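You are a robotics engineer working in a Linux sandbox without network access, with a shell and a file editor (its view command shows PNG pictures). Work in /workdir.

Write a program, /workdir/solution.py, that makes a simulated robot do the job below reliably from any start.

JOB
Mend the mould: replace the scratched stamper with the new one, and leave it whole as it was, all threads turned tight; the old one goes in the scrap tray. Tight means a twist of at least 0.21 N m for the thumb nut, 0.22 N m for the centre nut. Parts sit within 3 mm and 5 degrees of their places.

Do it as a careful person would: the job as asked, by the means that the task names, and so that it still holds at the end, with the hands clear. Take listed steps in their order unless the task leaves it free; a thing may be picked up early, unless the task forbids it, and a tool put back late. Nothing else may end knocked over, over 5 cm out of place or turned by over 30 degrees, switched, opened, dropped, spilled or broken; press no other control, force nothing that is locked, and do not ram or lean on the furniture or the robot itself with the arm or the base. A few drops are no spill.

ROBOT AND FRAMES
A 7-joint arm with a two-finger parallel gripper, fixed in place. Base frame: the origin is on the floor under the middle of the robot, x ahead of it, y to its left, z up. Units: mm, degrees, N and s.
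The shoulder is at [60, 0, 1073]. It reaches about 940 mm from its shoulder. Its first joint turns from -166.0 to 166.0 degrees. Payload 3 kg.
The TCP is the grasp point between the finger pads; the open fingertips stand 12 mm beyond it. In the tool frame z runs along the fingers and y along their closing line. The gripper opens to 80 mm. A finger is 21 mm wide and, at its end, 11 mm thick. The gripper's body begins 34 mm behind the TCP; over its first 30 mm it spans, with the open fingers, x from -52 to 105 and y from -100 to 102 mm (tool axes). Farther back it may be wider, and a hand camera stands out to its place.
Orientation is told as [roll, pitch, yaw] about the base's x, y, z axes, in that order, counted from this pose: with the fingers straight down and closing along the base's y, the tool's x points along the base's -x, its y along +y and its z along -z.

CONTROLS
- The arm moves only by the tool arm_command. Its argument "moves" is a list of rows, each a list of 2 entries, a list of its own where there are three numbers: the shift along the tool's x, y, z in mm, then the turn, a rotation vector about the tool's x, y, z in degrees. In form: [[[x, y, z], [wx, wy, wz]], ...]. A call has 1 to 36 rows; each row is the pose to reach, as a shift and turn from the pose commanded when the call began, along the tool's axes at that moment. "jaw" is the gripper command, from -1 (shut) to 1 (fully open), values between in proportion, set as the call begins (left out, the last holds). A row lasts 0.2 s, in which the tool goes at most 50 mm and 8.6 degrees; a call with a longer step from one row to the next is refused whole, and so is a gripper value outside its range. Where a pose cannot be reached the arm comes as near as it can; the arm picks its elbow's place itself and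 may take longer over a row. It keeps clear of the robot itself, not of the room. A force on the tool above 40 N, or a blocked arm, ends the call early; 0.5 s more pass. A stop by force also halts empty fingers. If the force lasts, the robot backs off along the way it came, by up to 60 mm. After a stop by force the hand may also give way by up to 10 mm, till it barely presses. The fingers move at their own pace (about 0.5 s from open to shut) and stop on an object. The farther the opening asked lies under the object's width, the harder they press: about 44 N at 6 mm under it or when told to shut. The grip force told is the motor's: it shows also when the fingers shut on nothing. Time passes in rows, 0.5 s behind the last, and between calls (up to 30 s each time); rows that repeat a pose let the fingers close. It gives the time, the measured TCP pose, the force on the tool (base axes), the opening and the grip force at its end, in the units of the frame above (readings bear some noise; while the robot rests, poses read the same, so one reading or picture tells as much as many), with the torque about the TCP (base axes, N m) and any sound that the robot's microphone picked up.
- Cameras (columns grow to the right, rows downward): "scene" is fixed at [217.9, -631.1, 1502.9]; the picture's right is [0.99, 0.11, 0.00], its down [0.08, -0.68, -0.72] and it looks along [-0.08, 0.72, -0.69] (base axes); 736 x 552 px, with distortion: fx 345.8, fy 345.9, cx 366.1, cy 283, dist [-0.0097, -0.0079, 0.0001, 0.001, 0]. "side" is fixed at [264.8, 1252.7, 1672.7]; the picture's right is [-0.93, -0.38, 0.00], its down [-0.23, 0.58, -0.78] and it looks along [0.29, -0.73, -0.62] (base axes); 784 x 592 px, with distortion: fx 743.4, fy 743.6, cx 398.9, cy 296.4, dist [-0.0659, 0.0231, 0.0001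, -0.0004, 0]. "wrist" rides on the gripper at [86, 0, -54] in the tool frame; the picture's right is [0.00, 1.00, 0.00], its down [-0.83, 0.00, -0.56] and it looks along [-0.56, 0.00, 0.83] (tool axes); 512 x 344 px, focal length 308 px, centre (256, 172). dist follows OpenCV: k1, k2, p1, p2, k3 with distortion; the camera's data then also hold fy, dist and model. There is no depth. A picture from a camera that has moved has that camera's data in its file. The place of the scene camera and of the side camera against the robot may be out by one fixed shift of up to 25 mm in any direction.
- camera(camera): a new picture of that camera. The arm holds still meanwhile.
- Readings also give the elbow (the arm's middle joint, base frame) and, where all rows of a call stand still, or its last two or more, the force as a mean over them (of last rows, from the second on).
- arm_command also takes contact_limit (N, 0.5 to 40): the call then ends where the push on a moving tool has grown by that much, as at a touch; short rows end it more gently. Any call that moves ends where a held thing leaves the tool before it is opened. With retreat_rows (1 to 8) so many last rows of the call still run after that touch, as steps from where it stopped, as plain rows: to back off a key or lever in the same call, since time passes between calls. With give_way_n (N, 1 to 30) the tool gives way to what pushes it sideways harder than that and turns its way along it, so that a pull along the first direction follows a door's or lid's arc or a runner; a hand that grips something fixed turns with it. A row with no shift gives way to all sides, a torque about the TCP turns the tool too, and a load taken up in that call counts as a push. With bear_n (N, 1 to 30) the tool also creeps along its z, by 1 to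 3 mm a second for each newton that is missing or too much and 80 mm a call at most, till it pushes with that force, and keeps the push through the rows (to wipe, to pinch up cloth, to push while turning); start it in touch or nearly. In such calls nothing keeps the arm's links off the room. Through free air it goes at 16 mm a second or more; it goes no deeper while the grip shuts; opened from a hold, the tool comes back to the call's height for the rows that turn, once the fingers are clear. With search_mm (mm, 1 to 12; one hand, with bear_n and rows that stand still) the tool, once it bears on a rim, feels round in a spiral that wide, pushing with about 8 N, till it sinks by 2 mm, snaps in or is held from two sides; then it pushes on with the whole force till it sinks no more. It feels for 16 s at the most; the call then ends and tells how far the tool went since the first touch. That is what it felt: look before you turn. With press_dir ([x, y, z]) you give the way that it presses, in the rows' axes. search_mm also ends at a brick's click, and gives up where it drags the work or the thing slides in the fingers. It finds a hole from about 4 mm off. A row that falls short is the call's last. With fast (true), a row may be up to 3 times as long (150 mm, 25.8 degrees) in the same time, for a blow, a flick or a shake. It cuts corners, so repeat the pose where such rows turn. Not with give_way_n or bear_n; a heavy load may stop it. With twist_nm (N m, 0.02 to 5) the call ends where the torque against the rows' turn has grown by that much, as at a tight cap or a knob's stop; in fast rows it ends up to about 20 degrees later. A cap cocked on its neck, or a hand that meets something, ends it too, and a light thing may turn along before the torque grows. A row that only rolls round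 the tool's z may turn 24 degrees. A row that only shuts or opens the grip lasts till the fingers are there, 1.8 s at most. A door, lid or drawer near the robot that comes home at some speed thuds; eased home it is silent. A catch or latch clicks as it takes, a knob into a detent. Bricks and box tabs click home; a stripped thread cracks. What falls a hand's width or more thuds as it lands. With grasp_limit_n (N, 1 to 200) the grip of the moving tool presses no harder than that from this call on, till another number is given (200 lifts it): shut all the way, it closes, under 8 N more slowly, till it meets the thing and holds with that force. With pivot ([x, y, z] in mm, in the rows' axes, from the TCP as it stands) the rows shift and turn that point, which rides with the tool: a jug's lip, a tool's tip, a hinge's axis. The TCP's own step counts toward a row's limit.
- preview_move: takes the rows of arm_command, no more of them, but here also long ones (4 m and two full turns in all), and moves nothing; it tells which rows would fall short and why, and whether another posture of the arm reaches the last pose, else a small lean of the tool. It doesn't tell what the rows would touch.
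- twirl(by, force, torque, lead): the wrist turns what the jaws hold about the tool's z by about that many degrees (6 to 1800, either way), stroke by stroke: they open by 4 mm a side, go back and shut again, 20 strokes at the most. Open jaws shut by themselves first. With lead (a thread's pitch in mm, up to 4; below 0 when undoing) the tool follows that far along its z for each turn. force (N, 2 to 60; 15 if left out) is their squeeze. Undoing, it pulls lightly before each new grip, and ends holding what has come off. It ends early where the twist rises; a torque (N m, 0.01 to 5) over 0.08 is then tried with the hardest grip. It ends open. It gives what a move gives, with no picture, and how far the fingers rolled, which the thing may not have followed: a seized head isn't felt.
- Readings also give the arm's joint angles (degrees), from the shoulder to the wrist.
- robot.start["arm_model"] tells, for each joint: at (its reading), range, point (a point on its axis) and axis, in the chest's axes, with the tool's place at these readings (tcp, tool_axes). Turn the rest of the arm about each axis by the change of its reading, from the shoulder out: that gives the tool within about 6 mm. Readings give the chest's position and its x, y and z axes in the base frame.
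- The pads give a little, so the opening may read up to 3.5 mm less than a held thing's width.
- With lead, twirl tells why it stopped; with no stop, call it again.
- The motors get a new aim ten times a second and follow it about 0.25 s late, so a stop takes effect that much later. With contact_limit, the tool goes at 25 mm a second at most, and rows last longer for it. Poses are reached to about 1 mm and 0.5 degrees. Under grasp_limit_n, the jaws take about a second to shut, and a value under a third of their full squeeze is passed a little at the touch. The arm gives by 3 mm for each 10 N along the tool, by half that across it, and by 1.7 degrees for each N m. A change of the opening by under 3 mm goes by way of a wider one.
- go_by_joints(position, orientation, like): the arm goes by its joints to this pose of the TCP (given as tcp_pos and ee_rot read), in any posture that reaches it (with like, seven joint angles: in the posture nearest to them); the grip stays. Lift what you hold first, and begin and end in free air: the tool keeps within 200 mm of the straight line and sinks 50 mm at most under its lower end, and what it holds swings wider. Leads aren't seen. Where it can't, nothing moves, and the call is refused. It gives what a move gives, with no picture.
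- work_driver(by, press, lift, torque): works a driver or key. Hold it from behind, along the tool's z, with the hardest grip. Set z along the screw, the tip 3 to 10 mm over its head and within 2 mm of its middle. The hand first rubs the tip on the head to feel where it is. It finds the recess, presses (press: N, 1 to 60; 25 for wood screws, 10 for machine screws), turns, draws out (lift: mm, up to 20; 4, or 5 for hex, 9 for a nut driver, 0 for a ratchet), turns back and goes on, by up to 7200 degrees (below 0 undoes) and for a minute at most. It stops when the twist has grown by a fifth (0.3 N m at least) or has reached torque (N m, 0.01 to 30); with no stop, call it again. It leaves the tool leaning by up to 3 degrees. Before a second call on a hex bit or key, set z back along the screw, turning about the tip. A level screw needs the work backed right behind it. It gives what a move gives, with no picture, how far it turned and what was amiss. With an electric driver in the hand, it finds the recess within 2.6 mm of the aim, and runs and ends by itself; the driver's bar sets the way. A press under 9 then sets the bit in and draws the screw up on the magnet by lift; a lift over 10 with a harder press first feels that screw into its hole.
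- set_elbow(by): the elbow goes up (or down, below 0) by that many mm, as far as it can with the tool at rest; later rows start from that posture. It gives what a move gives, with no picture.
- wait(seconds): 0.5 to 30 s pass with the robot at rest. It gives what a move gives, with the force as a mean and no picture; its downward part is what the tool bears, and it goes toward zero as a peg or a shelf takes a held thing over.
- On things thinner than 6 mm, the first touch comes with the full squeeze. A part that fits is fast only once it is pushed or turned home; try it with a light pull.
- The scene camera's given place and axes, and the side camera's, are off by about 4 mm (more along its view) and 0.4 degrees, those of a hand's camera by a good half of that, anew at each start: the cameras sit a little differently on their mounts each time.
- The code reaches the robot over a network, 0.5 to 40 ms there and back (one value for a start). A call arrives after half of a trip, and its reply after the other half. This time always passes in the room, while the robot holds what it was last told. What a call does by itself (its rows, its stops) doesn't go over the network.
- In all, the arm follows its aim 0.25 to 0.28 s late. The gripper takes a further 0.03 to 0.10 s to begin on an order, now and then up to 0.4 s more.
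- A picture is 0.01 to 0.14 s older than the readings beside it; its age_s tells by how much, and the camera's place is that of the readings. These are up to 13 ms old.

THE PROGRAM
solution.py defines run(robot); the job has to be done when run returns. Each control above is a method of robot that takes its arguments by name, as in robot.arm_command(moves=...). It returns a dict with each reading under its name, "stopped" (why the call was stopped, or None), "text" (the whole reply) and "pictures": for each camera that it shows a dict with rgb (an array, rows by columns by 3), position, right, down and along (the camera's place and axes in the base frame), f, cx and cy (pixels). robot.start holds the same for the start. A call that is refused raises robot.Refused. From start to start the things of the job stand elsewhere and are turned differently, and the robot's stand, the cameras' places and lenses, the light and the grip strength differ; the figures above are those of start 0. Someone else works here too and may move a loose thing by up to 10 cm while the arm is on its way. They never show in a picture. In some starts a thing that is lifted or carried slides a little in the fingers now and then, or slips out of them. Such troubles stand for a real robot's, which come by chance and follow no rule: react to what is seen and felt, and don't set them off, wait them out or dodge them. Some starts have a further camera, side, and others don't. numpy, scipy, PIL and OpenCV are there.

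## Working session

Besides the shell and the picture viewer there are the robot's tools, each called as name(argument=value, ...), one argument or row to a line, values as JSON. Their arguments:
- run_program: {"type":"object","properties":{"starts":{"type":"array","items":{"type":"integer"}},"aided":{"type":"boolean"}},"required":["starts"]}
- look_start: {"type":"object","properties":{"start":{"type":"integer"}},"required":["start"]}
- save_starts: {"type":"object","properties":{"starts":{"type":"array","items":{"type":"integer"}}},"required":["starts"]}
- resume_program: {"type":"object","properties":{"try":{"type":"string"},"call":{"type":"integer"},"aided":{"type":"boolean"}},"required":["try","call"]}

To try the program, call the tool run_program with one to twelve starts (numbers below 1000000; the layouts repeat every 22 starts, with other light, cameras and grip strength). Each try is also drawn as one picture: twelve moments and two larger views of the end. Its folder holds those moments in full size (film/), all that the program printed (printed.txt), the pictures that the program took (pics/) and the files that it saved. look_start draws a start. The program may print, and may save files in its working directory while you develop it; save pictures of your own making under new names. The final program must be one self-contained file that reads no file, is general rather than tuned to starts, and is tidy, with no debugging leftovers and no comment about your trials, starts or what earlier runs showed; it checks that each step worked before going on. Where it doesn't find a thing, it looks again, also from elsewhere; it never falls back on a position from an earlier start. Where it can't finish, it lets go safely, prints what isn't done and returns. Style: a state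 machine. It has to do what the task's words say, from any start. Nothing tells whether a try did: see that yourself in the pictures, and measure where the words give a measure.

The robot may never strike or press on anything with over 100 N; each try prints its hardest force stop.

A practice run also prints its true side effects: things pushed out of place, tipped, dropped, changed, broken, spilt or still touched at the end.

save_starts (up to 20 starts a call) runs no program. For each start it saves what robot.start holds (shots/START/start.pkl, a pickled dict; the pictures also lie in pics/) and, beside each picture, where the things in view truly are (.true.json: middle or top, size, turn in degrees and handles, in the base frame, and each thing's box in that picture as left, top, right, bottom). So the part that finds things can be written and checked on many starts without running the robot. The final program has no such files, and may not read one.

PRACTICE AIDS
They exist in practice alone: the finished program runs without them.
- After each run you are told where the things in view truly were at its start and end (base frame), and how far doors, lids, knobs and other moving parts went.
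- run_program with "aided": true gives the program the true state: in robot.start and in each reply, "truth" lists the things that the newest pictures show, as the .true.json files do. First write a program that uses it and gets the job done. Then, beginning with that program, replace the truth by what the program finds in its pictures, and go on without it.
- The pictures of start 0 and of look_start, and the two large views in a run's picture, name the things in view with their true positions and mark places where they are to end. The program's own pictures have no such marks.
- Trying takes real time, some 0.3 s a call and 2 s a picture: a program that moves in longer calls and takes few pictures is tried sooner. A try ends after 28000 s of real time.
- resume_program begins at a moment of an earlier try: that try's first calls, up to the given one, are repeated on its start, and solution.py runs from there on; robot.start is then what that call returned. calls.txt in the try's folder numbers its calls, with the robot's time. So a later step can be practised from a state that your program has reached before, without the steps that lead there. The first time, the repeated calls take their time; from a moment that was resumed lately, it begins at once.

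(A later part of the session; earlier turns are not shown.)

```bash
cd /workdir; sed -n 1,420p src/e_hand.py
```

```text
# ---------------------------------------------------------------- getting about

@dataclass
class Load:
    """A held part, with its pose in the tool frame."""
    part: Part
    pos: np.ndarray
    rot: np.ndarray


class Site:
    """The robot at its bench: all that is known, and the ways between poses."""

    def __init__(self, robot):
        self.robot = robot
        self.arm = Arm(robot)
        self.eye = Eye(robot, self.arm)
        self.bench = None
        self.parts = []
        self.load = None

    def lying(self, but=None):
        held = self.load and self.load.part
        return [part for part in self.parts if part not in (but, held) and not part.lost]

    def relief(self, but=None):
        return self.bench.relief(self.lying(but))

    def load_pose(self):
        return self.arm.pos + self.arm.rot @ self.load.pos, self.arm.rot @ self.load.rot

    def lowest(self, relief, pos, rot, margin=None):
        """The least height of the TCP at which the hand and its load pass over everything.

        A wide load gets more room, since it may tip in the fingers.
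        """
        if not relief:
            return -np.inf
        margin = margin or 10.0 + (0.17 * self.load.part.kind.radius if self.load else 0.0)
        points = list(hand_points(round(self.arm.width), 8.0))
        if self.load:
            points.append(self.load.pos + self.load.part.kind.hull @ self.load.rot.T)
        points = pos + np.vstack(points) @ rot.T
        return pos[2] + margin - min(relief.gap(points), points[:, 2].min() - self.bench.level - 18.0)

    def travel(self, pos, rot):
        """Goes to a pose, or as low over it as is safe; if the arm winds up on the way, it unwinds."""
        try:
            self.pass_over(pos, rot)
        except OutOfReach:
            if self.bench:
                self.bench.blocked.append((pos, rot))
                self.unwind()
            raise

    def unwind(self):
        """Rises, sets the tool upright, and goes by the joints to the posture of the start."""
        arm, high = self.arm, self.bench.face[2] + 180.0
        for _ in range(12):
            with suppress(OutOfReach):
                arm.rise(high - 5.0, speed=60.0)
        if arm.pos[2] > high - 60.0:
            with suppress(OutOfReach):
                arm.move(arm.pos, tool_rotation(bearing(arm.pos)))
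            with suppress(self.robot.Refused):
                arm.go_home()

    def pass_over(self, pos, rot):
        """Goes toward a pose, keeping above what is on the way."""
        arm = self.arm
        speed = 120.0 if self.load else 180.0
        relief = self.bench and self.relief()
        arm.rise(self.lowest(relief, arm.pos, arm.rot), speed=60.0)
        pos = at_height(pos, max(pos[2], self.lowest(relief, pos, rot)))
        line, angle = arm.line(pos, rot)
        shares = np.r_[0.0, arm.shares(max(norm(pos - arm.pos) / (speed * ROW_TIME), angle / MAX_TURN))]
        drawn_in = np.array([excess_reach(*line(t)) for t in shares]) * (shares > 0.0) * (shares < 1.0)

        def way(t):
            place, turned = line(t)
            return place - np.interp(t, shares, drawn_in) * direction(bearing(place)), turned

        heights, rows = np.array([way(t)[0][2] for t in shares]), np.arange(len(shares))
        if self.load:
            heights = np.minimum(heights, np.maximum(heights[0] - 15.0 * rows, heights[-1] - 15.0 * rows[::-1]))
        for k in rows[:-1]:
            need = max(self.lowest(relief, *way(t)) for t in np.linspace(shares[k], shares[k + 1], 4))
            heights = np.maximum(heights, need - 15.0 * np.maximum(abs(rows - k) - 1, 0))
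        arm.rise(heights[0], speed=speed)
        arm.run([(at_height(way(t)[0], z), way(t)[1]) for t, z in zip(shares[1:], heights[1:])])
        if arm.pos[2] > pos[2] + 1.0:
            arm.move(pos, rot, speed)

    def look(self, target, distance, yaw=None, lean=0.0):
        """Takes a picture of a place, from the pose nearest to the one asked that the arm can take."""
        yaw = bearing(target) if yaw is None else yaw
        relief = self.bench and self.relief()
        options = [(abs(swing) / 25.0 + abs(tip) / 8.0 + more / 40.0, yaw + swing, lean + tip, distance + more)
                   for swing in range(-180, 180, 20) for tip in range(-48, 49, 8) for more in (0, 60, 140)
                   if -32.0 <= lean + tip <= 40.0]
        for _, yaw, lean, distance in sorted(options):
            rot = tool_rotation(yaw, lean)
            pos = self.eye.aim(target, rot, distance)
            if (reachable(pos, rot, 20.0) and apart(pos, SHOULDER) > 300.0
                    and self.lowest(relief, pos, rot) <= pos[2] and not (relief and relief.is_blocked(pos, rot))):
                self.travel(pos, rot)
                return self.shoot()
        raise Trouble("a place cannot be looked at")

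    def shoot(self):
        view = self.eye.shoot()
        if self.load and self.load.part.kind.small:
            pos, rot = self.load_pose()
            view.mask(pos + 1.3 * self.load.part.kind.hull @ rot.T)
        return view


# ---------------------------------------------------------------- finding things

WELL_SEEN, SEEN = 0.66, 0.52    # agreements between a shape and its pictures


class Scout:
    """Finds the things of the job with the cameras."""

    def __init__(self, site):
        self.site = site

    def mould_places(self):
        """Places where the mould may be: by the fixed cameras, then by looking round."""
        site = self.site
        pictures = site.robot.start["pictures"]
        yield from mould_guesses([View(picture, site.eye.bench) for picture in pictures.values()])[:2]
        out, height, ahead = apart(site.arm.pos, SHOULDER), site.arm.pos[2], bearing(site.arm.pos)
        for swing in (0.0, 35.0, 70.0, 0.0, -35.0, -70.0):
            pos = at_height(SHOULDER + max(out, 420.0) * direction(ahead + swing), height)
            site.travel(pos, tool_rotation(ahead + swing))
            scene = site.robot.camera(camera="scene")["pictures"]["scene"]
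            yield from mould_guesses([site.eye.shoot(), View(scene, site.eye.bench)])[:1]

    def find_mould(self):
        """Finds the mould, and measures it and the camera's seat from all sides."""
        site = self.site
        for guess in self.mould_places():
            view = site.look(guess + 20.0 * UP, 380.0)
            pos, _ = search_pose([view], MOULD_FROM_AFAR, guess, np.eye(3), (80, 80, 80), (0, 0, 0))
            pos, rot, score = find_pose([view], WHOLE_MOULD, pos, np.eye(3), (12, 12, 20), (0, 0, 60))
            if score > WELL_SEEN:
                break
        else:
            raise GiveUp("the mould was not found")
        site.eye.learn_bench(view, pos + circle(MOULD_RADIUS + 55.0, 90, -MOULD_HEIGHT))
        views = [view] + [site.look(pos + 10.0 * UP, 225.0, bearing(pos) + swing, lean) for swing, lean in (
            (0, 28), (-80, 24), (-80, -26), (30, -10), (95, -26), (95, 24), (175, 0))]
        pos, rot = site.eye.calibrate(site.eye.again(views), pos, rot)
        views = site.eye.again(views)
        if np.median([agreement([view], WHOLE_MOULD, pos, rot) for view in views]) < WELL_SEEN:
            raise Trouble("the mould could not be measured")
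        return pos, rot, views

    def survey(self, views):
        """Looks over the bench within reach, and finds the new stamper on it."""
        site, bench, tried = self.site, self.site.bench, []
        for view in views:
            bench.note(view)
        while len(tried) < 10 and (place := bench.unseen_place(tried)) is not None:
            tried.append(place)
            views.append(site.look(place, 420.0, lean=-4.0))
            bench.note(views[-1])
        places = bench.open_places(bench.coarse.places, 20.0)
        places = places[apart(places, bench.face) > MOULD_RADIUS + STAMPER.radius - 15.0] + STAMPER.height / 2 * UP
        guesses = [guess for view in views for guess in best_places([view], STAMPER.shape, places, 1, 0.0, 2.0)]
        if not guesses:
            raise Trouble("the new stamper was not seen")
        return max(guesses, key=lambda guess: guess[1])[0]

    def find_tray(self):
        """Measures the scrap tray by its outline; it is looked for anew each time."""
        site, bench = self.site, self.site.bench
        if bench.tray:
            guesses = [bench.tray[0]]
        else:
            guesses = [bench.coarse.box(blob)[0] for blob in blobs(bench.looks["red"], 300)[:2]]
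        for guess in guesses + self.bench_places(bench.face):
            for distance in (400.0, 440.0, 480.0):
                view = site.look(guess, distance, lean=-8.0)
                cells = Map(guess, 320.0, 2.0)
                foot, rim = (view.colour_at("red", cells.places + z * UP)[0] > 0.5 for z in (2.0, TRAY_RIM))
                found = blobs(foot | rim, 1000)
                if not found:
                    break
                guess, angle, sides = cells.box(found[0] & filled(foot) & filled(rim))
                if abs(np.sort(sides) - np.sort(TRAY_SIZE)).max() < 16.0:
                    bench.tray = (guess, angle, sides)
                    return
        raise GiveUp("the scrap tray was not found")

    def bench_places(self, centre):
        """Places from which the whole bench is seen, the nearest to a centre first."""
        bench = self.site.bench
        places = bench.open_places(grid(at_height(centre, bench.level), 800.0, 200.0), 60.0)
        return list(places[apart(places, centre).argsort()])

    def locate(self, part):
        """Finds where a loose part lies now: where it was left, else anywhere on the bench."""
        site, kind = self.site, part.kind
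        if part.flat:
            view = site.look(part.pos, kind.seen_from, lean=0.0 if kind.small else -10.0)
            pos, _, score = find_pose([view], kind.shape, part.pos, part.rot, (10, 10, 0), (0, 0, 0))
            if score > WELL_SEEN:
                return self.settle(part, [view], pos, part.rot)
        part.flat = False
        start = at_height(part.pos, site.bench.level + 20.0)
        looks = [(start, 0.0), (start, 150.0)] + [(place, 0.0) for place in self.bench_places(start)[1:]]
        looks += [(site.bench.face, swing) for swing in (-90.0, 30.0, 150.0)]
        refuted = []
        for place, swing in looks:
            view = site.look(place, 300.0 if kind.small else 400.0, bearing(place) + swing, -10.0)
            for guess in self.guesses(part, view):
                if sum(apart(guess, other) < kind.radius for other in refuted) < 2:
                    if self.examine(part, guess, tool_yaw(view.hand[1])):
                        return None
                    refuted.append(guess)
        raise GiveUp(f"the {part.name} was not found")

    def twins_at(self, part, pos):
        """The other parts of the same kind that lie under or over a place."""
        return [other for other in self.site.lying(part)
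                if other.kind is part.kind and apart(other.pos, pos) < 0.7 * part.kind.radius]

    def is_other(self, part, pos):
        """Whether what is seen at a place is a twin of the part, and not the part lying on it."""
        return any(pos[2] - twin.pos[2] < (0.6 * part.kind.height if twin.stage is Stage.PARKED else 25.0)
                   for twin in self.twins_at(part, pos))

    def guesses(self, part, view):
        """Places in a picture that look like a part, lying level or not."""
        bench, kind = self.site.bench, part.kind
        places = bench.open_places(grid(at_height(view.hand[0], 0.0), 420.0, 3.0 if kind.small else 6.0), 60.0)
        if kind.small:
            places[:, 2] = self.site.relief(part).wide[bench.fine.index(places)] + kind.height / 2
            places = np.vstack([places[places[:, 2] < bench.face[2] + 60.0], part.seat])
        else:
            close = places[apart(places, bench.face) < MOULD_RADIUS + kind.radius]
            places = np.vstack([places + (bench.level + kind.height / 2) * UP]
                               + [close + (bench.level + z) * UP for z in (26.0, 46.0, 62.0, 76.0)])
        for other in self.site.lying(part):
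            if kind.small and other.kind is kind and other.stage not in (Stage.LOOSE, Stage.PARKED):
                view.mask(other.pos + kind.hull)
        places = places[view.read(view.clear, view.project(places)) > 0]
        found = best_places([view], kind.shape, places, 8, kind.radius, 1.5)
        found = [guess for guess in found if guess[1] > (0.5 if kind.small else 0.25)]
        if kind.small:
            colour = kind.shape.spots[0][0]
            patch, around = (view.colour_at(colour, places[:, None] + circle(k * kind.radius, 8))[0].mean(1)
                             for k in (0.45, 1.7))
            found += [(place, 0.5 * score) for place, score in peaks(places, patch - around, 8, 30.0, 0.55)]
        found = [guess for guess in found if not self.is_other(part, guess[0])]
        found.sort(key=lambda guess: apart(guess[0], part.pos) / 1500.0 - guess[1]
                   + 0.3 * len(self.twins_at(part, guess[0])))
        return [place for place, _ in found[:3]]

    def examine(self, part, guess, yaw):
        """Looks at a place from two sides; true if the part is there, in whatever posture."""
        kind = part.kind
        views = [self.site.look(guess, kind.seen_from + 20.0, yaw + swing, -8.0) for swing in (35.0, -35.0)]
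        pos, rot, score = tumbled_pose(views, kind, guess)
        if kind.small and score > SEEN - 0.1 and abs(rot[2, 2]) < 0.9 and not self.is_other(part, pos):
            views += [self.site.look(pos, kind.seen_from, angle_of(rot[:, 2]) + swing, -12.0) for swing in (90, -90)]
            pos, rot, score = tumbled_pose(views, kind, pos)
        relief = self.site.relief(part)
        if score < SEEN or self.is_other(part, pos) or not self.can_lie(relief, kind, pos + kind.hull @ rot.T):
            return False
        axis = rot[:, 2]
        rest = aligning(axis, axis[2] * UP if abs(axis[2]) > 0.7 else at_height(axis, 0.0)) @ rot
        drop = relief.afloat(pos + kind.hull @ rest.T)
        resting = find_pose(views, kind.shape, pos - drop * UP, rest, (4, 4, 0), (0, 0, 0))
        part.flat = False
        on_stud = kind.small and apart(pos, part.seat) < 4.0
        if abs(drop) < 6.0 and resting[2] > score - 0.12 and not on_stud:
            pos, rot, part.flat = *resting[:2], rest[2, 2] > 0.9
        self.settle(part, views, pos, rot)
        return True

    def can_lie(self, relief, kind, hull):
        """Whether a part can be like this: neither in the air nor sunk in something."""
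        return (relief.afloat(hull) < (22.0 if kind.small else 45.0) and relief.afloat(hull, 40) > -5.0
                and self.site.bench.in_mould(hull).max() < 5.0)

    @staticmethod
    def settle(part, views, pos, rot):
        """Enters a part's pose; the ring's turn is read from its holes."""
        if part.kind is RING:
            rot = rot @ turn_z(angle_of(rot.T @ part.rot[:, 0]))
            turns = rot @ turn_z(np.arange(-60.0, 60.0, 0.5))
            scores = sum(view.match(HOLES, np.tile(pos, (len(turns), 1)), turns, 1.0)[0] for view in views)
            free = 0.0 if part.flat else 1.0
            pos, rot = fit_pose(views, HOLED_RING, pos, turns[scores.argmax()], (2, 2, 2 * free), (free, free, 2))
        part.pos, part.rot, part.lost = pos, rot, False

    def is_seated(self, part):
        """Looks whether a part sits at its place on the mould."""
        kind, site = part.kind, self.site
        for swing in (0.0, 70.0):
            view = site.look(part.seat, kind.seen_from, bearing(part.seat) + swing, 8.0 if kind.small else -10.0)
            shift, tilt = ((0.5, 0.5, 12), (0, 0, 0)) if kind.small else ((5, 5, 15), (6, 6, 0))
            pos, rot, score = find_pose([view], kind.shape, part.seat, site.bench.rot, shift, tilt)
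            if score > SEEN and norm(pos - part.seat) < 2.4 and tilt_of(rot) < 1.5:
                return True
        return False

    def is_bare(self, view, spot, radius):
        """Whether a picture shows bare bench at a spot; if it does not, the map is put right."""
        bench = self.site.bench
        places = grid(spot, radius, 3.0).reshape(-1, 3)
        places = places[(apart(places, spot) < radius) & bench.top()[bench.coarse.index(places)]]
        bare, seen = view.colour_at("bench", places)
        taken = places[(bare < 0.2) & (seen > 0)]
        if len(taken) < max(25, 0.2 * np.sqrt(seen.sum()) ** 1.5):
            return True
        bench.renew(self.site.look(spot, 400.0, lean=-18.0), spot)
        bench.strike_out(taken)
        return False


# ---------------------------------------------------------------- handling

LEANS = (0.0, 8.0, 14.0, 20.0, -10.0, -20.0, -30.0)
LEAN_RANGE = (-50.0, 27.0)      # at which the hand stays off the bench
SPARE = 12.0            # how much wider than a part the fingers open
RING_HOLE_OFF = 20.0    # the ring is held this far from a hole, which the camera then sees
GIVE, GIVE_TURN = 0.2, 2.5    # the hand yields by so many mm for each N, and degrees for each N m
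ANY_TURN = tuple(sorted(range(-180, 180, 15), key=abs))


def holds(kind, lean, angles=None):
    """The ways to hold a part, as poses of the tool in the part's frame."""
    sag = 12.0 * np.cos(np.radians(lean)) + 10.5 * abs(np.sin(np.radians(lean))) - 12.0
    height = (kind.grip_at + sag) * UP
    if kind is not RING:
        return [(height, tool_rotation(yaw, lean)) for yaw in ANY_TURN]
    return [(RING_MIDDLE * direction(angle) + height, tool_rotation(angle - 90.0 * side, lean)) for side in (1, -1)
            for angle in angles or [hole - side * RING_HOLE_OFF for hole in STUD_ANGLES]]


def strain(pos, rot):
    """How awkward a pose is for the arm."""
    return (abs(tool_roll(pos, rot) - 15.0) / 60.0 + max(0.0, apart(pos, SHOULDER) - 720.0) / 30.0
            + max(0.0, 15.0 - wrist_bend(pos, rot)) / 15.0)


class Handler:
    """Picks parts up and puts them down."""

    def __init__(self, site, scout):
        self.site, self.scout, self.arm = site, scout, site.arm
        self.kept_free = []

    def can_release(self, relief, kind, hold, pos, rots):
        return any(relief.admits(pos + rot @ hold[0], rot @ hold[1], kind.width + SPARE) for rot in rots)

    def choose_grasp(self, part, goal, rots, leans=LEANS, angles=None):
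        """A grasp of a part that also serves at a goal, with the part turned in one of some ways."""
        here, there = self.site.relief(), self.site.relief(part)
        for spare, lift in ((SPARE, 0.0), (SPARE, 1.5), (8.0, 1.5)):
            for lean in leans:
                options = [(part.pos + part.rot @ hold[0] + lift * UP, part.rot @ hold[1], hold)
                           for hold in holds(part.kind, lean, angles)]
                for pos, rot, hold in sorted(options, key=lambda option: strain(*option[:2])):
                    if (here.admits(pos, rot, part.kind.width + spare)
                            and self.can_release(there, part.kind, hold, goal, rots)):
                        return pos, rot, part.kind.width + spare
        return None

    def rough_grasp(self, part):
        """The grasp of a small part, however it lies, in which it can best be turned upright."""
        relief, axis, options = self.site.relief(), part.rot[:, 2], []
        for yaw in np.r_[ANY_TURN, angle_of(axis), angle_of(-axis)]:
            for lean in LEANS + (26.0, -42.0):
                rot = tool_rotation(yaw, lean)
                askew = abs(rot[:, 1] @ axis)
                if askew < (0.12 if abs(axis[2]) > 0.9 else 0.4):
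                    upright_at = np.degrees(np.arctan2(-rot[:, 0] @ axis, -rot[:, 2] @ axis))
                    cost = abs(upright_at - np.clip(upright_at, *LEAN_RANGE)) + 0.2 * abs(upright_at) + 60 * askew
                    options += [(cost + lift + 0.5 * abs(aside), part.pos + lift * UP + aside * rot[:, 0], rot)
                                for lift in np.arange(2.0, 13.0, 1.5) for aside in (0.0, -6.0, 6.0)]
        for spare in (SPARE, 7.0):
            for _, pos, rot in sorted(options, key=lambda option: option[0] + strain(*option[1:])):
                if relief.admits(pos, rot, part.kind.width + spare):
                    return pos, rot, part.kind.width + spare
        return None

    def drag_out(self, part):
        """Drags a small part toward open space, with the shut fingertips on top of it."""
        site, arm, bench = self.site, self.arm, self.site.bench
        relief, points = site.relief(part), part.surface()
        top, bottom = points[:, 2].max(), points[:, 2].min()
        level = (abs(relief.heights - bottom) < 6.0) & bench.top()[bench.coarse.index(bench.fine.places)]
        room, axis = bench.fine.depth_within(level), part.rot[:, 2]

        def promise(way):
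            """A round part is better dragged along its axis, so that it does not roll away."""
            rooms = room[bench.fine.index(part.pos + np.outer(np.linspace(0.0, 1.0, 9), way))]
            return rooms[-1] + 3.0 * (rooms.min() - rooms[0]) + 0.4 * abs(way @ axis)

        rots = [tool_rotation(yaw, lean) for lean in LEANS + (-42.0,) for yaw in ANY_TURN]
        touches = [(at_height(part.pos, top + 6.0 * abs(rot[2, 0])) - rot @ [-5.0 * np.sign(rot[2, 0]), 0.0, 12.0], rot)
                   for rot in rots]
        touches.sort(key=lambda touch: strain(*touch) + tilt_of(touch[1]) / 5.0)
        for way in sorted(circle(45.0, 24), key=promise, reverse=True)[:8]:
            for pos, rot in touches:
                if all(relief.admits(pos + share * way - 2.0 * UP, rot, 0.0) for share in (0.0, 0.3, 0.6, 1.0)):
                    arm.set_jaw(0)
                    site.travel(pos + 20.0 * UP, rot)
                    arm.move(pos + 6.0 * UP, rot, speed=20.0, contact_limit=3.0)
                    arm.feel(pos[2] - 4.0, force=3.0, speed=4.0)
                    arm.move(arm.pos + way, speed=12.0, pause=8, **arm.bearing_down(7.0))
                    arm.rise(arm.pos[2] + 25.0, speed=20.0, contact_limit=10.0)
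                    part.pos, part.flat, part.stage = part.pos + way, False, Stage.LOOSE
```

```bash
cd /workdir; sed -n 421,810p src/e_hand.py
```

```text
                    return
        raise Trouble(f"the {part.name} lies where the fingers cannot get at it")

    def reach_for(self, pos, rot, opening):
        """Brings the open fingers down round a part."""
        arm = self.arm
        if abs(arm.width - opening) > 2.0:
            arm.set_jaw(opening)
        self.site.travel(pos + 20.0 * UP, rot)
        if arm.move(pos, rot, speed=20.0, contact_limit=5.0):
            if arm.pos[2] > pos[2] + 3.0:
                self.site.bench.blocked.append((pos, rot))
                raise Trouble("the fingers met something on their way down")
            arm.move(arm.pos + 1.5 * UP, speed=20.0)

    def take(self, part, pos, rot, opening):
        """Grips a part and lifts it clear."""
        self.reach_for(pos, rot, opening)
        self.arm.grip(part.kind.width, part.kind.squeeze)
        self.lift(part)

    def lift(self, part):
        site, arm = self.site, self.arm
        pos, rot = arm.rot.T @ (part.pos - arm.pos), arm.rot.T @ part.rot
        if part.kind is not RING:
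            square = rot[:, 2] * [1.0, 0.0, 1.0]
            pos[1], rot = 0.0, aligning(rot[:, 2], square / norm(square)) @ rot
        site.load, part.stage, part.flat = Load(part, pos, rot), Stage.LOOSE, False
        if not self.draw_up():
            raise Trouble(f"the {part.name} does not come free")
        self.measure_load()

    def draw_up(self):
        """Raises the held part clear of everything, easing it where it binds."""
        site, arm = self.site, self.arm
        ring = site.load.part.kind is RING
        clear = site.lowest(site.relief(), arm.pos, arm.rot)
        if ring:
            self.ease(level=False)
            arm.rise(arm.pos[2] + 5.0, speed=10.0, contact_limit=16.0)
            self.ease()
        for _ in range(10):
            if not arm.rise(clear, speed=10.0 if ring else 20.0, contact_limit=5.0 if ring else 8.0):
                return True
            self.ease()
        return False

    def ease(self, level=True):
        """Gives way to what presses the held part sideways, and levels the ring, which droops."""
        site, arm = self.site, self.arm
        if level and site.load.part.kind is RING:
            self.measure_load()
            arm.move(*self.level_pose(site.load_pose()[0], arm.rot), speed=10.0, bound=True)
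        for _ in range(3):
            force, twist = arm.loads()
            if norm(force[:2]) < 0.8 and abs(twist) < 0.08:
                break
            arm.move(arm.pos + GIVE * at_height(force, 0.0), turn_z(GIVE_TURN * twist) @ arm.rot, bound=True)

    def measure_load(self):
        """Sees how the held part sits in the fingers, and gives the picture.

        One picture tells little along the line of sight, so a mere slide is preferred to a turn.
        """
        site, load = self.site, self.site.load
        view = site.shoot()
        close = [site.eye.view(view.picture, (np.zeros(3), np.eye(3), self.arm.width))]
        if load.part.kind is RING:
            pos, rot, score = find_pose(close, HOLED_RING.moved(load.pos, load.rot), np.zeros(3), np.eye(3),
                                        (7, 2, 7), (6, 6, 4), 0.1)
        else:
            shape = (HUB if load.part.kind is STAMPER else load.part.kind.shape).moved(load.pos, load.rot)
            pos, rot, score = find_pose(close, shape, np.zeros(3), np.eye(3), (2, 0.6, 6), (0, 0, 0), 0.5)
            if score < 0.8:
                turned = find_pose(close, shape, np.zeros(3), np.eye(3), (6, 0.6, 6), (0, 20, 0), 0.5)
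                if turned[2] > score + 0.12:
                    pos, rot, score = turned
        if score > 0.4:
            load.pos, load.rot = pos + rot @ load.pos, rot @ load.rot
        return view

    def level_pose(self, goal, rot):
        """The tool's pose, near to a rotation, that has the held part level at a goal."""
        load = self.site.load
        rot = aligning(rot @ load.rot[:, 2]) @ rot
        return goal - rot @ load.pos, rot

    def slants(self):
        """The rotations of the tool to let the held part go in; those that have it more upright first."""
        load, now = self.site.load, self.arm.rot
        level = aligning(now @ load.rot[:, 2]) @ now
        slants = [now] + [level] * bool(-level[2, 2] > np.cos(np.radians(LEAN_RANGE[0])))
        if load.part.kind.small:
            slants += [tool_rotation(tool_yaw(now), lean) for lean in np.linspace(*LEAN_RANGE, 20)]
        return sorted(slants, key=lambda rot: -(rot @ load.rot)[2, 2])

    def release_in(self, relief, goal, slant, lifts=(0.0, 2.0, 4.0, 7.0)):
        """The handiest pose of the tool, at a slant, to let the held part go at a goal."""
        load, kind = self.site.load, self.site.load.part.kind
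        goal = goal - ((kind.hull @ (slant @ load.rot)[2]).min() + kind.height / 2) * UP
        options = [(goal - rot @ load.pos, rot, abs(angle) / 60.0)
                   for angle, rot in zip(ANY_TURN, turn_z(np.array(ANY_TURN)) @ slant)]
        options.sort(key=lambda option: strain(*option[:2]) + option[2])
        return next(((pos + lift * UP, rot) for lift in lifts for pos, rot, _ in options
                     if relief.admits(pos + lift * UP, rot, kind.width + SPARE)), None)

    def release_pose(self, goal):
        relief = self.site.relief()
        for slant in self.slants():
            if pose := self.release_in(relief, goal, slant):
                return pose
        raise Trouble(f"the {self.site.load.part.name} cannot be put down there")

    def lower(self, pos, rot):
        """Lowers the held part till it rests; true if that is about where it should."""
        arm = self.arm
        if not arm.move(pos + 6.0 * UP, rot, speed=25.0, contact_limit=5.0):
            arm.feel(pos[2] - 5.0, force=2.5)
        if arm.pos[2] > pos[2] + 7.0:
            self.site.bench.blocked.append((pos, rot))
        return arm.pos[2] <= pos[2] + 7.0

    def let_go(self):
        site, arm = self.site, self.arm
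        part = site.load.part
        part.pos, part.rot = site.load_pose()
        arm.set_jaw(part.kind.width + SPARE)
        site.load = None
        arm.rise(arm.pos[2] + 25.0, speed=25.0, contact_limit=10.0)

    def choose_spot(self, part):
        """A bare spot of the bench for a part: roomy, within easy reach and near the mould."""
        bench, kind = self.site.bench, part.kind
        places = bench.coarse.places
        room, inside = bench.room(self.site.lying(part), self.kept_free if kind is not RING else ())
        room, inside, out = room - kind.radius, inside - kind.radius, apart(places, SHOULDER)
        if kind.small:
            allowed = (room > 14.0) & (inside > 20.0) & (out > WORK_RANGE[0]) & (out < 785.0)
            cost = 8.0 * np.maximum(45.0 - room, 0.0) + 5.0 * np.maximum(85.0 - inside, 0.0)
        else:
            allowed = (room > 4.0) & (inside > -42.0) & (out > WORK_RANGE[0] + 30.0) & (out < 880.0)
            cost = 12.0 * np.maximum(25.0 - room, 0.0) + 6.0 * np.maximum(15.0 - inside, 0.0)
        cost += apart(places, part.pos) + 2.0 * np.maximum(out - 720.0, 0.0) + 2.0 * np.maximum(420.0 - out, 0.0)
        mounted = [replace(other, pos=other.seat, rot=bench.rot) for other in self.site.parts]
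        relief = bench.relief(self.site.lying(part) + mounted)
        spots = places[allowed][cost[allowed].argsort()]
        middles = [spot + kind.height / 2 * UP for spot in spots[:3000:3]]
        roomy = (middle for middle in middles if not kind.small or 6 <= sum(
            relief.admits(middle + pos, rot, kind.width + SPARE + 4.0) for pos, rot in holds(kind, 0.0)))
        best = next(roomy, None)
        if best is None:
            raise GiveUp(f"the bench has no room for the {part.name}")
        if self.site.load and kind.small:
            relief, slant = self.site.relief(), self.slants()[0]
            best = next((middle for middle in chain([best], roomy)
                         if self.release_in(relief, middle, slant, (5.0,))), best)
        return at_height(best, bench.level)

    def ring_spot(self, ring):
        """Finds a spot for the ring, looks that it is bare, and keeps it free of small parts."""
        for _ in range(4):
            spot = self.choose_spot(ring)
            if self.scout.is_bare(self.site.look(spot, 400.0, lean=-10.0), spot, RING.radius + 4.0):
                self.kept_free = [(spot, RING.radius + 5.0)]
                return spot
        raise Trouble("no bare spot was found for the ring")

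    def park_load(self, spot=None):
        """Puts the held part down on the bench."""
        site, part = self.site, self.site.load.part
        for _ in range(6):
            place = self.choose_spot(part) if spot is None else spot
            goal = place + part.kind.height / 2 * UP
            pos, rot = self.release_pose(goal)
            site.travel(pos + 35.0 * UP, rot)
            view = self.measure_load()
            if not part.kind.small or self.scout.is_bare(view, place, part.kind.radius + 8.0):
                if self.lower(*self.release_pose(goal)):
                    break
                site.bench.strike_out(place)
        else:
            raise Trouble(f"the {part.name} could not be put down")
        self.let_go()
        part.flat = part.rot[2, 2] > 0.98 and abs(part.pos[2] - goal[2]) < 5.0
        if part.flat:
            part.pos, part.rot = at_height(part.pos, goal[2]), aligning(part.rot[:, 2]) @ part.rot
            part.stage = Stage.PARKED

    def park(self, part):
        """Takes a part from where it has been seen to a spot on the bench."""
        spot = self.ring_spot(part) if part.kind is RING else self.choose_spot(part)
        goal, rots = spot + part.kind.height / 2 * UP, turn_z(np.array(ANY_TURN))
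        if part.flat and apart(part.pos, goal) < 12.0 and abs(part.pos[2] - goal[2]) < 2.0:
            part.stage = Stage.PARKED
            return
        grasp = part.rot[2, 2] > 0.85 and self.choose_grasp(part, goal, rots)
        if not grasp and part.kind is RING:
            grasp = self.choose_grasp(part, goal, rots, angles=ANY_TURN)
        if not grasp and part.kind.small:
            grasp = self.rough_grasp(part)
            if not grasp:
                return self.drag_out(part)
        if not grasp:
            raise Trouble(f"the {part.name} lies where the fingers cannot get at it")
        self.take(part, *grasp)
        self.park_load(None if part.kind.small else spot)

    def fetch(self, part, goal, rots, leans=LEANS):
        """Picks a part up in a grasp that serves at a goal; if there is none, it is moved first."""
        for _ in range(4):
            grasp = part.rot[2, 2] > (0.99 if part.kind.small else 0.85) and self.choose_grasp(part, goal, rots, leans)
            if grasp:
                return self.take(part, *grasp)
            self.site.bench.strike_out(part.pos)
            self.park(part)
            self.scout.locate(part)
        raise Trouble(f"no grasp of the {part.name} serves")

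    def seat_pose(self, part, rot):
        """The tool's pose that has the held part at its seat."""
        if part.kind is RING:
            rot = self.site.bench.rot @ self.site.load.rot.T
        return self.level_pose(part.seat, rot)

    def hover(self, part, rot):
        """Brings the held part right over its stud; gives the tool's pose with it seated."""
        site = self.site
        site.travel(*self.seat_pose(part, rot))
        for _ in range(3):
            self.measure_load()
            pos, rot = self.seat_pose(part, self.arm.rot)
            change = apart(pos, self.arm.pos) + norm(turn_vector(rot.T @ self.arm.rot))
            self.arm.move(at_height(pos, site.lowest(site.relief(), pos, rot, 6.0)), rot, 25.0, contact_limit=5.0)
            if change < 2.0:
                break
        return pos, rot

    def feel_for_hole(self):
        arm = self.arm
        arm.send([(arm.pos, arm.rot)] * 5, search_mm=4.0, **arm.bearing_down(5.0))

    def slip_on(self, part):
        """Lowers the held washer, stamper or ring over its studs on to its seat."""
        arm = self.arm
        rot = self.release_pose(part.seat)[1] if part.kind is not RING else arm.rot
        for attempt in range(5):
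            pos, rot = self.hover(part, rot)
            if self.slide_down(part, pos[2]):
                return self.let_go()
            if not self.draw_up():
                raise Trouble(f"the {part.name} is stuck")
        self.park_load()
        raise Trouble(f"the {part.name} does not go on")

    def slide_down(self, part, home):
        """Feels down to the height at which the held part is seated; true if it gets there."""
        arm, stalls = self.arm, 0
        for _ in range(8):
            before = arm.pos[2]
            arm.feel(home - 3.0, force=4.0, speed=8.0)
            if arm.pos[2] < home + 2.5:
                return True
            stalls = stalls + 1 if before - arm.pos[2] < 1.5 else 0
            if stalls > 1:
                break
            if stalls and part.kind is not RING:
                self.feel_for_hole()
            else:
                self.ease()
                home = self.seat_pose(part, arm.rot)[0][2]
        return False


# ---------------------------------------------------------------- threads

RUNNING_GRIP = 20       # N; the fingers slip before they can harm a thread
SNUG = 0.12             # N m
TIGHT = (0.35, 0.33, 0.31, 0.29, 0.27)  # N m, for each new grip


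@dataclass
class Strokes:
    """The range of rolls through which the hand can turn a nut."""
    lean: float
    least: float
    most: float

    @property
    def span(self):
        return self.most - self.least


class Spanner:
    """Turns nuts with the fingers, stroke by stroke."""

    def __init__(self, site, handler):
        self.site, self.handler, self.arm = site, handler, site.arm

    @staticmethod
    def pose(nut, lean, roll, height=0.0):
        return (nut.seat + holds(nut.kind, lean)[0][0] + height * UP, tool_rotation(bearing(nut.seat) + roll, lean))

    def plan(self, nut):
        relief, plans = self.site.relief(nut), []
        rolls = np.arange(ROLL_RANGE[0] + 5.0, ROLL_RANGE[1] - 4.0, 5.0)
        for lean in LEANS[:4]:
            free = [relief.admits(*self.pose(nut, lean, roll), nut.kind.width + SPARE) for roll in rolls]
            ends = np.flatnonzero(np.diff(np.r_[False, free, False])).reshape(-1, 2)
            plans += [Strokes(lean, rolls[first], rolls[last - 1]) for first, last in ends]
        if not plans or max(plan.span for plan in plans) < 30.0:
            raise GiveUp(f"the {nut.name} cannot be reached")
        return max(plans, key=lambda plan: plan.span - 2.0 * plan.lean)

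    def regrip(self, nut, plan, roll, height, force):
        """Opens, goes round to a roll, and grips the nut, which is that high over its seat."""
        arm = self.arm
        pos, rot = self.pose(nut, plan.lean, roll, height)
        if apart(arm.pos, pos) > 5.0 or abs(arm.pos[2] - pos[2]) > 12.0:
            self.handler.reach_for(pos, rot, nut.kind.width + SPARE)
        else:
            arm.set_jaw(nut.kind.width + SPARE)
            arm.move(pos, tool_rotation(tool_yaw(arm.rot), plan.lean), speed=40.0)
            if abs(tool_roll(arm.pos, arm.rot) - roll) > 1.0:
                arm.spin(tool_roll(arm.pos, arm.rot) - roll)
            arm.move(pos, rot, speed=40.0)
        arm.grip(nut.kind.width, force)
        nut.pos, nut.rot = nut.seat + height * UP, np.eye(3)

    def comes_off(self):
        """Pulls lightly at the gripped nut."""
        return not self.arm.feel(self.arm.pos[2] + 7.0, force=4.0, speed=5.0)

    def unscrew(self, nut):
        """Undoes a nut and lifts it off its stud."""
        plan, turns = self.plan(nut), 0.0
        start = max(0.0, nut.pos[2] - nut.seat[2])
        while turns < 14.0:
            self.regrip(nut, plan, plan.least, min(start + PITCH * turns, 10.0),
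                        HARDEST if start + PITCH * turns < 2.5 else FIRM)
            self.arm.spin(-plan.span, lead=PITCH, bound=True)
            turns += plan.span / 360.0
            height = self.arm.pos[2]
            if start + PITCH * turns > 5.5 and self.comes_off():
                nut.pos = nut.pos + (self.arm.pos[2] - height + PITCH * plan.span / 360.0) * UP
                return self.handler.lift(nut)
        raise Trouble(f"the {nut.name} does not come off")

    def start_thread(self, nut, plan):
        """Sets the held nut on its stud and turns it till the thread holds it."""
        arm, handler = self.arm, self.handler
        for attempt in range(6):
            if self.site.load_pose()[1][2, 2] < 0.9:
                break
            pos, rot = handler.hover(nut, self.pose(nut, plan.lean, plan.most)[1])
            if not arm.feel(pos[2] + 2.0, force=3.0):
                continue
            if attempt % 2:
                handler.feel_for_hole()
            arm.spin(plan.span, **arm.bearing_down(5.0))
            height = self.site.load_pose()[0][2] - nut.seat[2]
            if not self.comes_off():
                self.site.load, nut.stage = None, Stage.MOUNTED
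                return height
        handler.park_load()
        raise Trouble(f"the thread of the {nut.name} does not take")

    def run_down(self, nut, plan, height):
        for stroke in range(int(12.0 * 360.0 / plan.span)):
            self.regrip(nut, plan, plan.most, max(0.0, height - PITCH * stroke * plan.span / 360.0), RUNNING_GRIP)
            if self.arm.spin(plan.span, lead=PITCH * (nut.pos[2] > nut.seat[2]), bound=True, twist_nm=SNUG):
                return self.leave(nut)
        raise Trouble(f"the {nut.name} does not come home")

    def tighten(self, nut):
        """Turns a nut on by small steps till it has twice borne the whole twist."""
        arm, plan = self.arm, self.plan(nut)
        span = min(plan.span, 90.0)
        for twist in TIGHT:
            self.regrip(nut, plan, np.clip(60.0, plan.least + span, plan.most), 0.0, HARDEST)
            borne = 0
            for _ in range(int(span / 4.0)):
                arm.spin(4.0, step=2.0, bound=True)
                borne += arm.reading["ft_torque"][2] > twist
                if borne > 1:
                    return self.leave(nut)
        raise Trouble(f"the {nut.name} does not get tight")

    def leave(self, nut):
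        self.arm.set_jaw(nut.kind.width + SPARE)
        self.arm.rise(self.arm.pos[2] + 30.0, speed=25.0, contact_limit=10.0)
```

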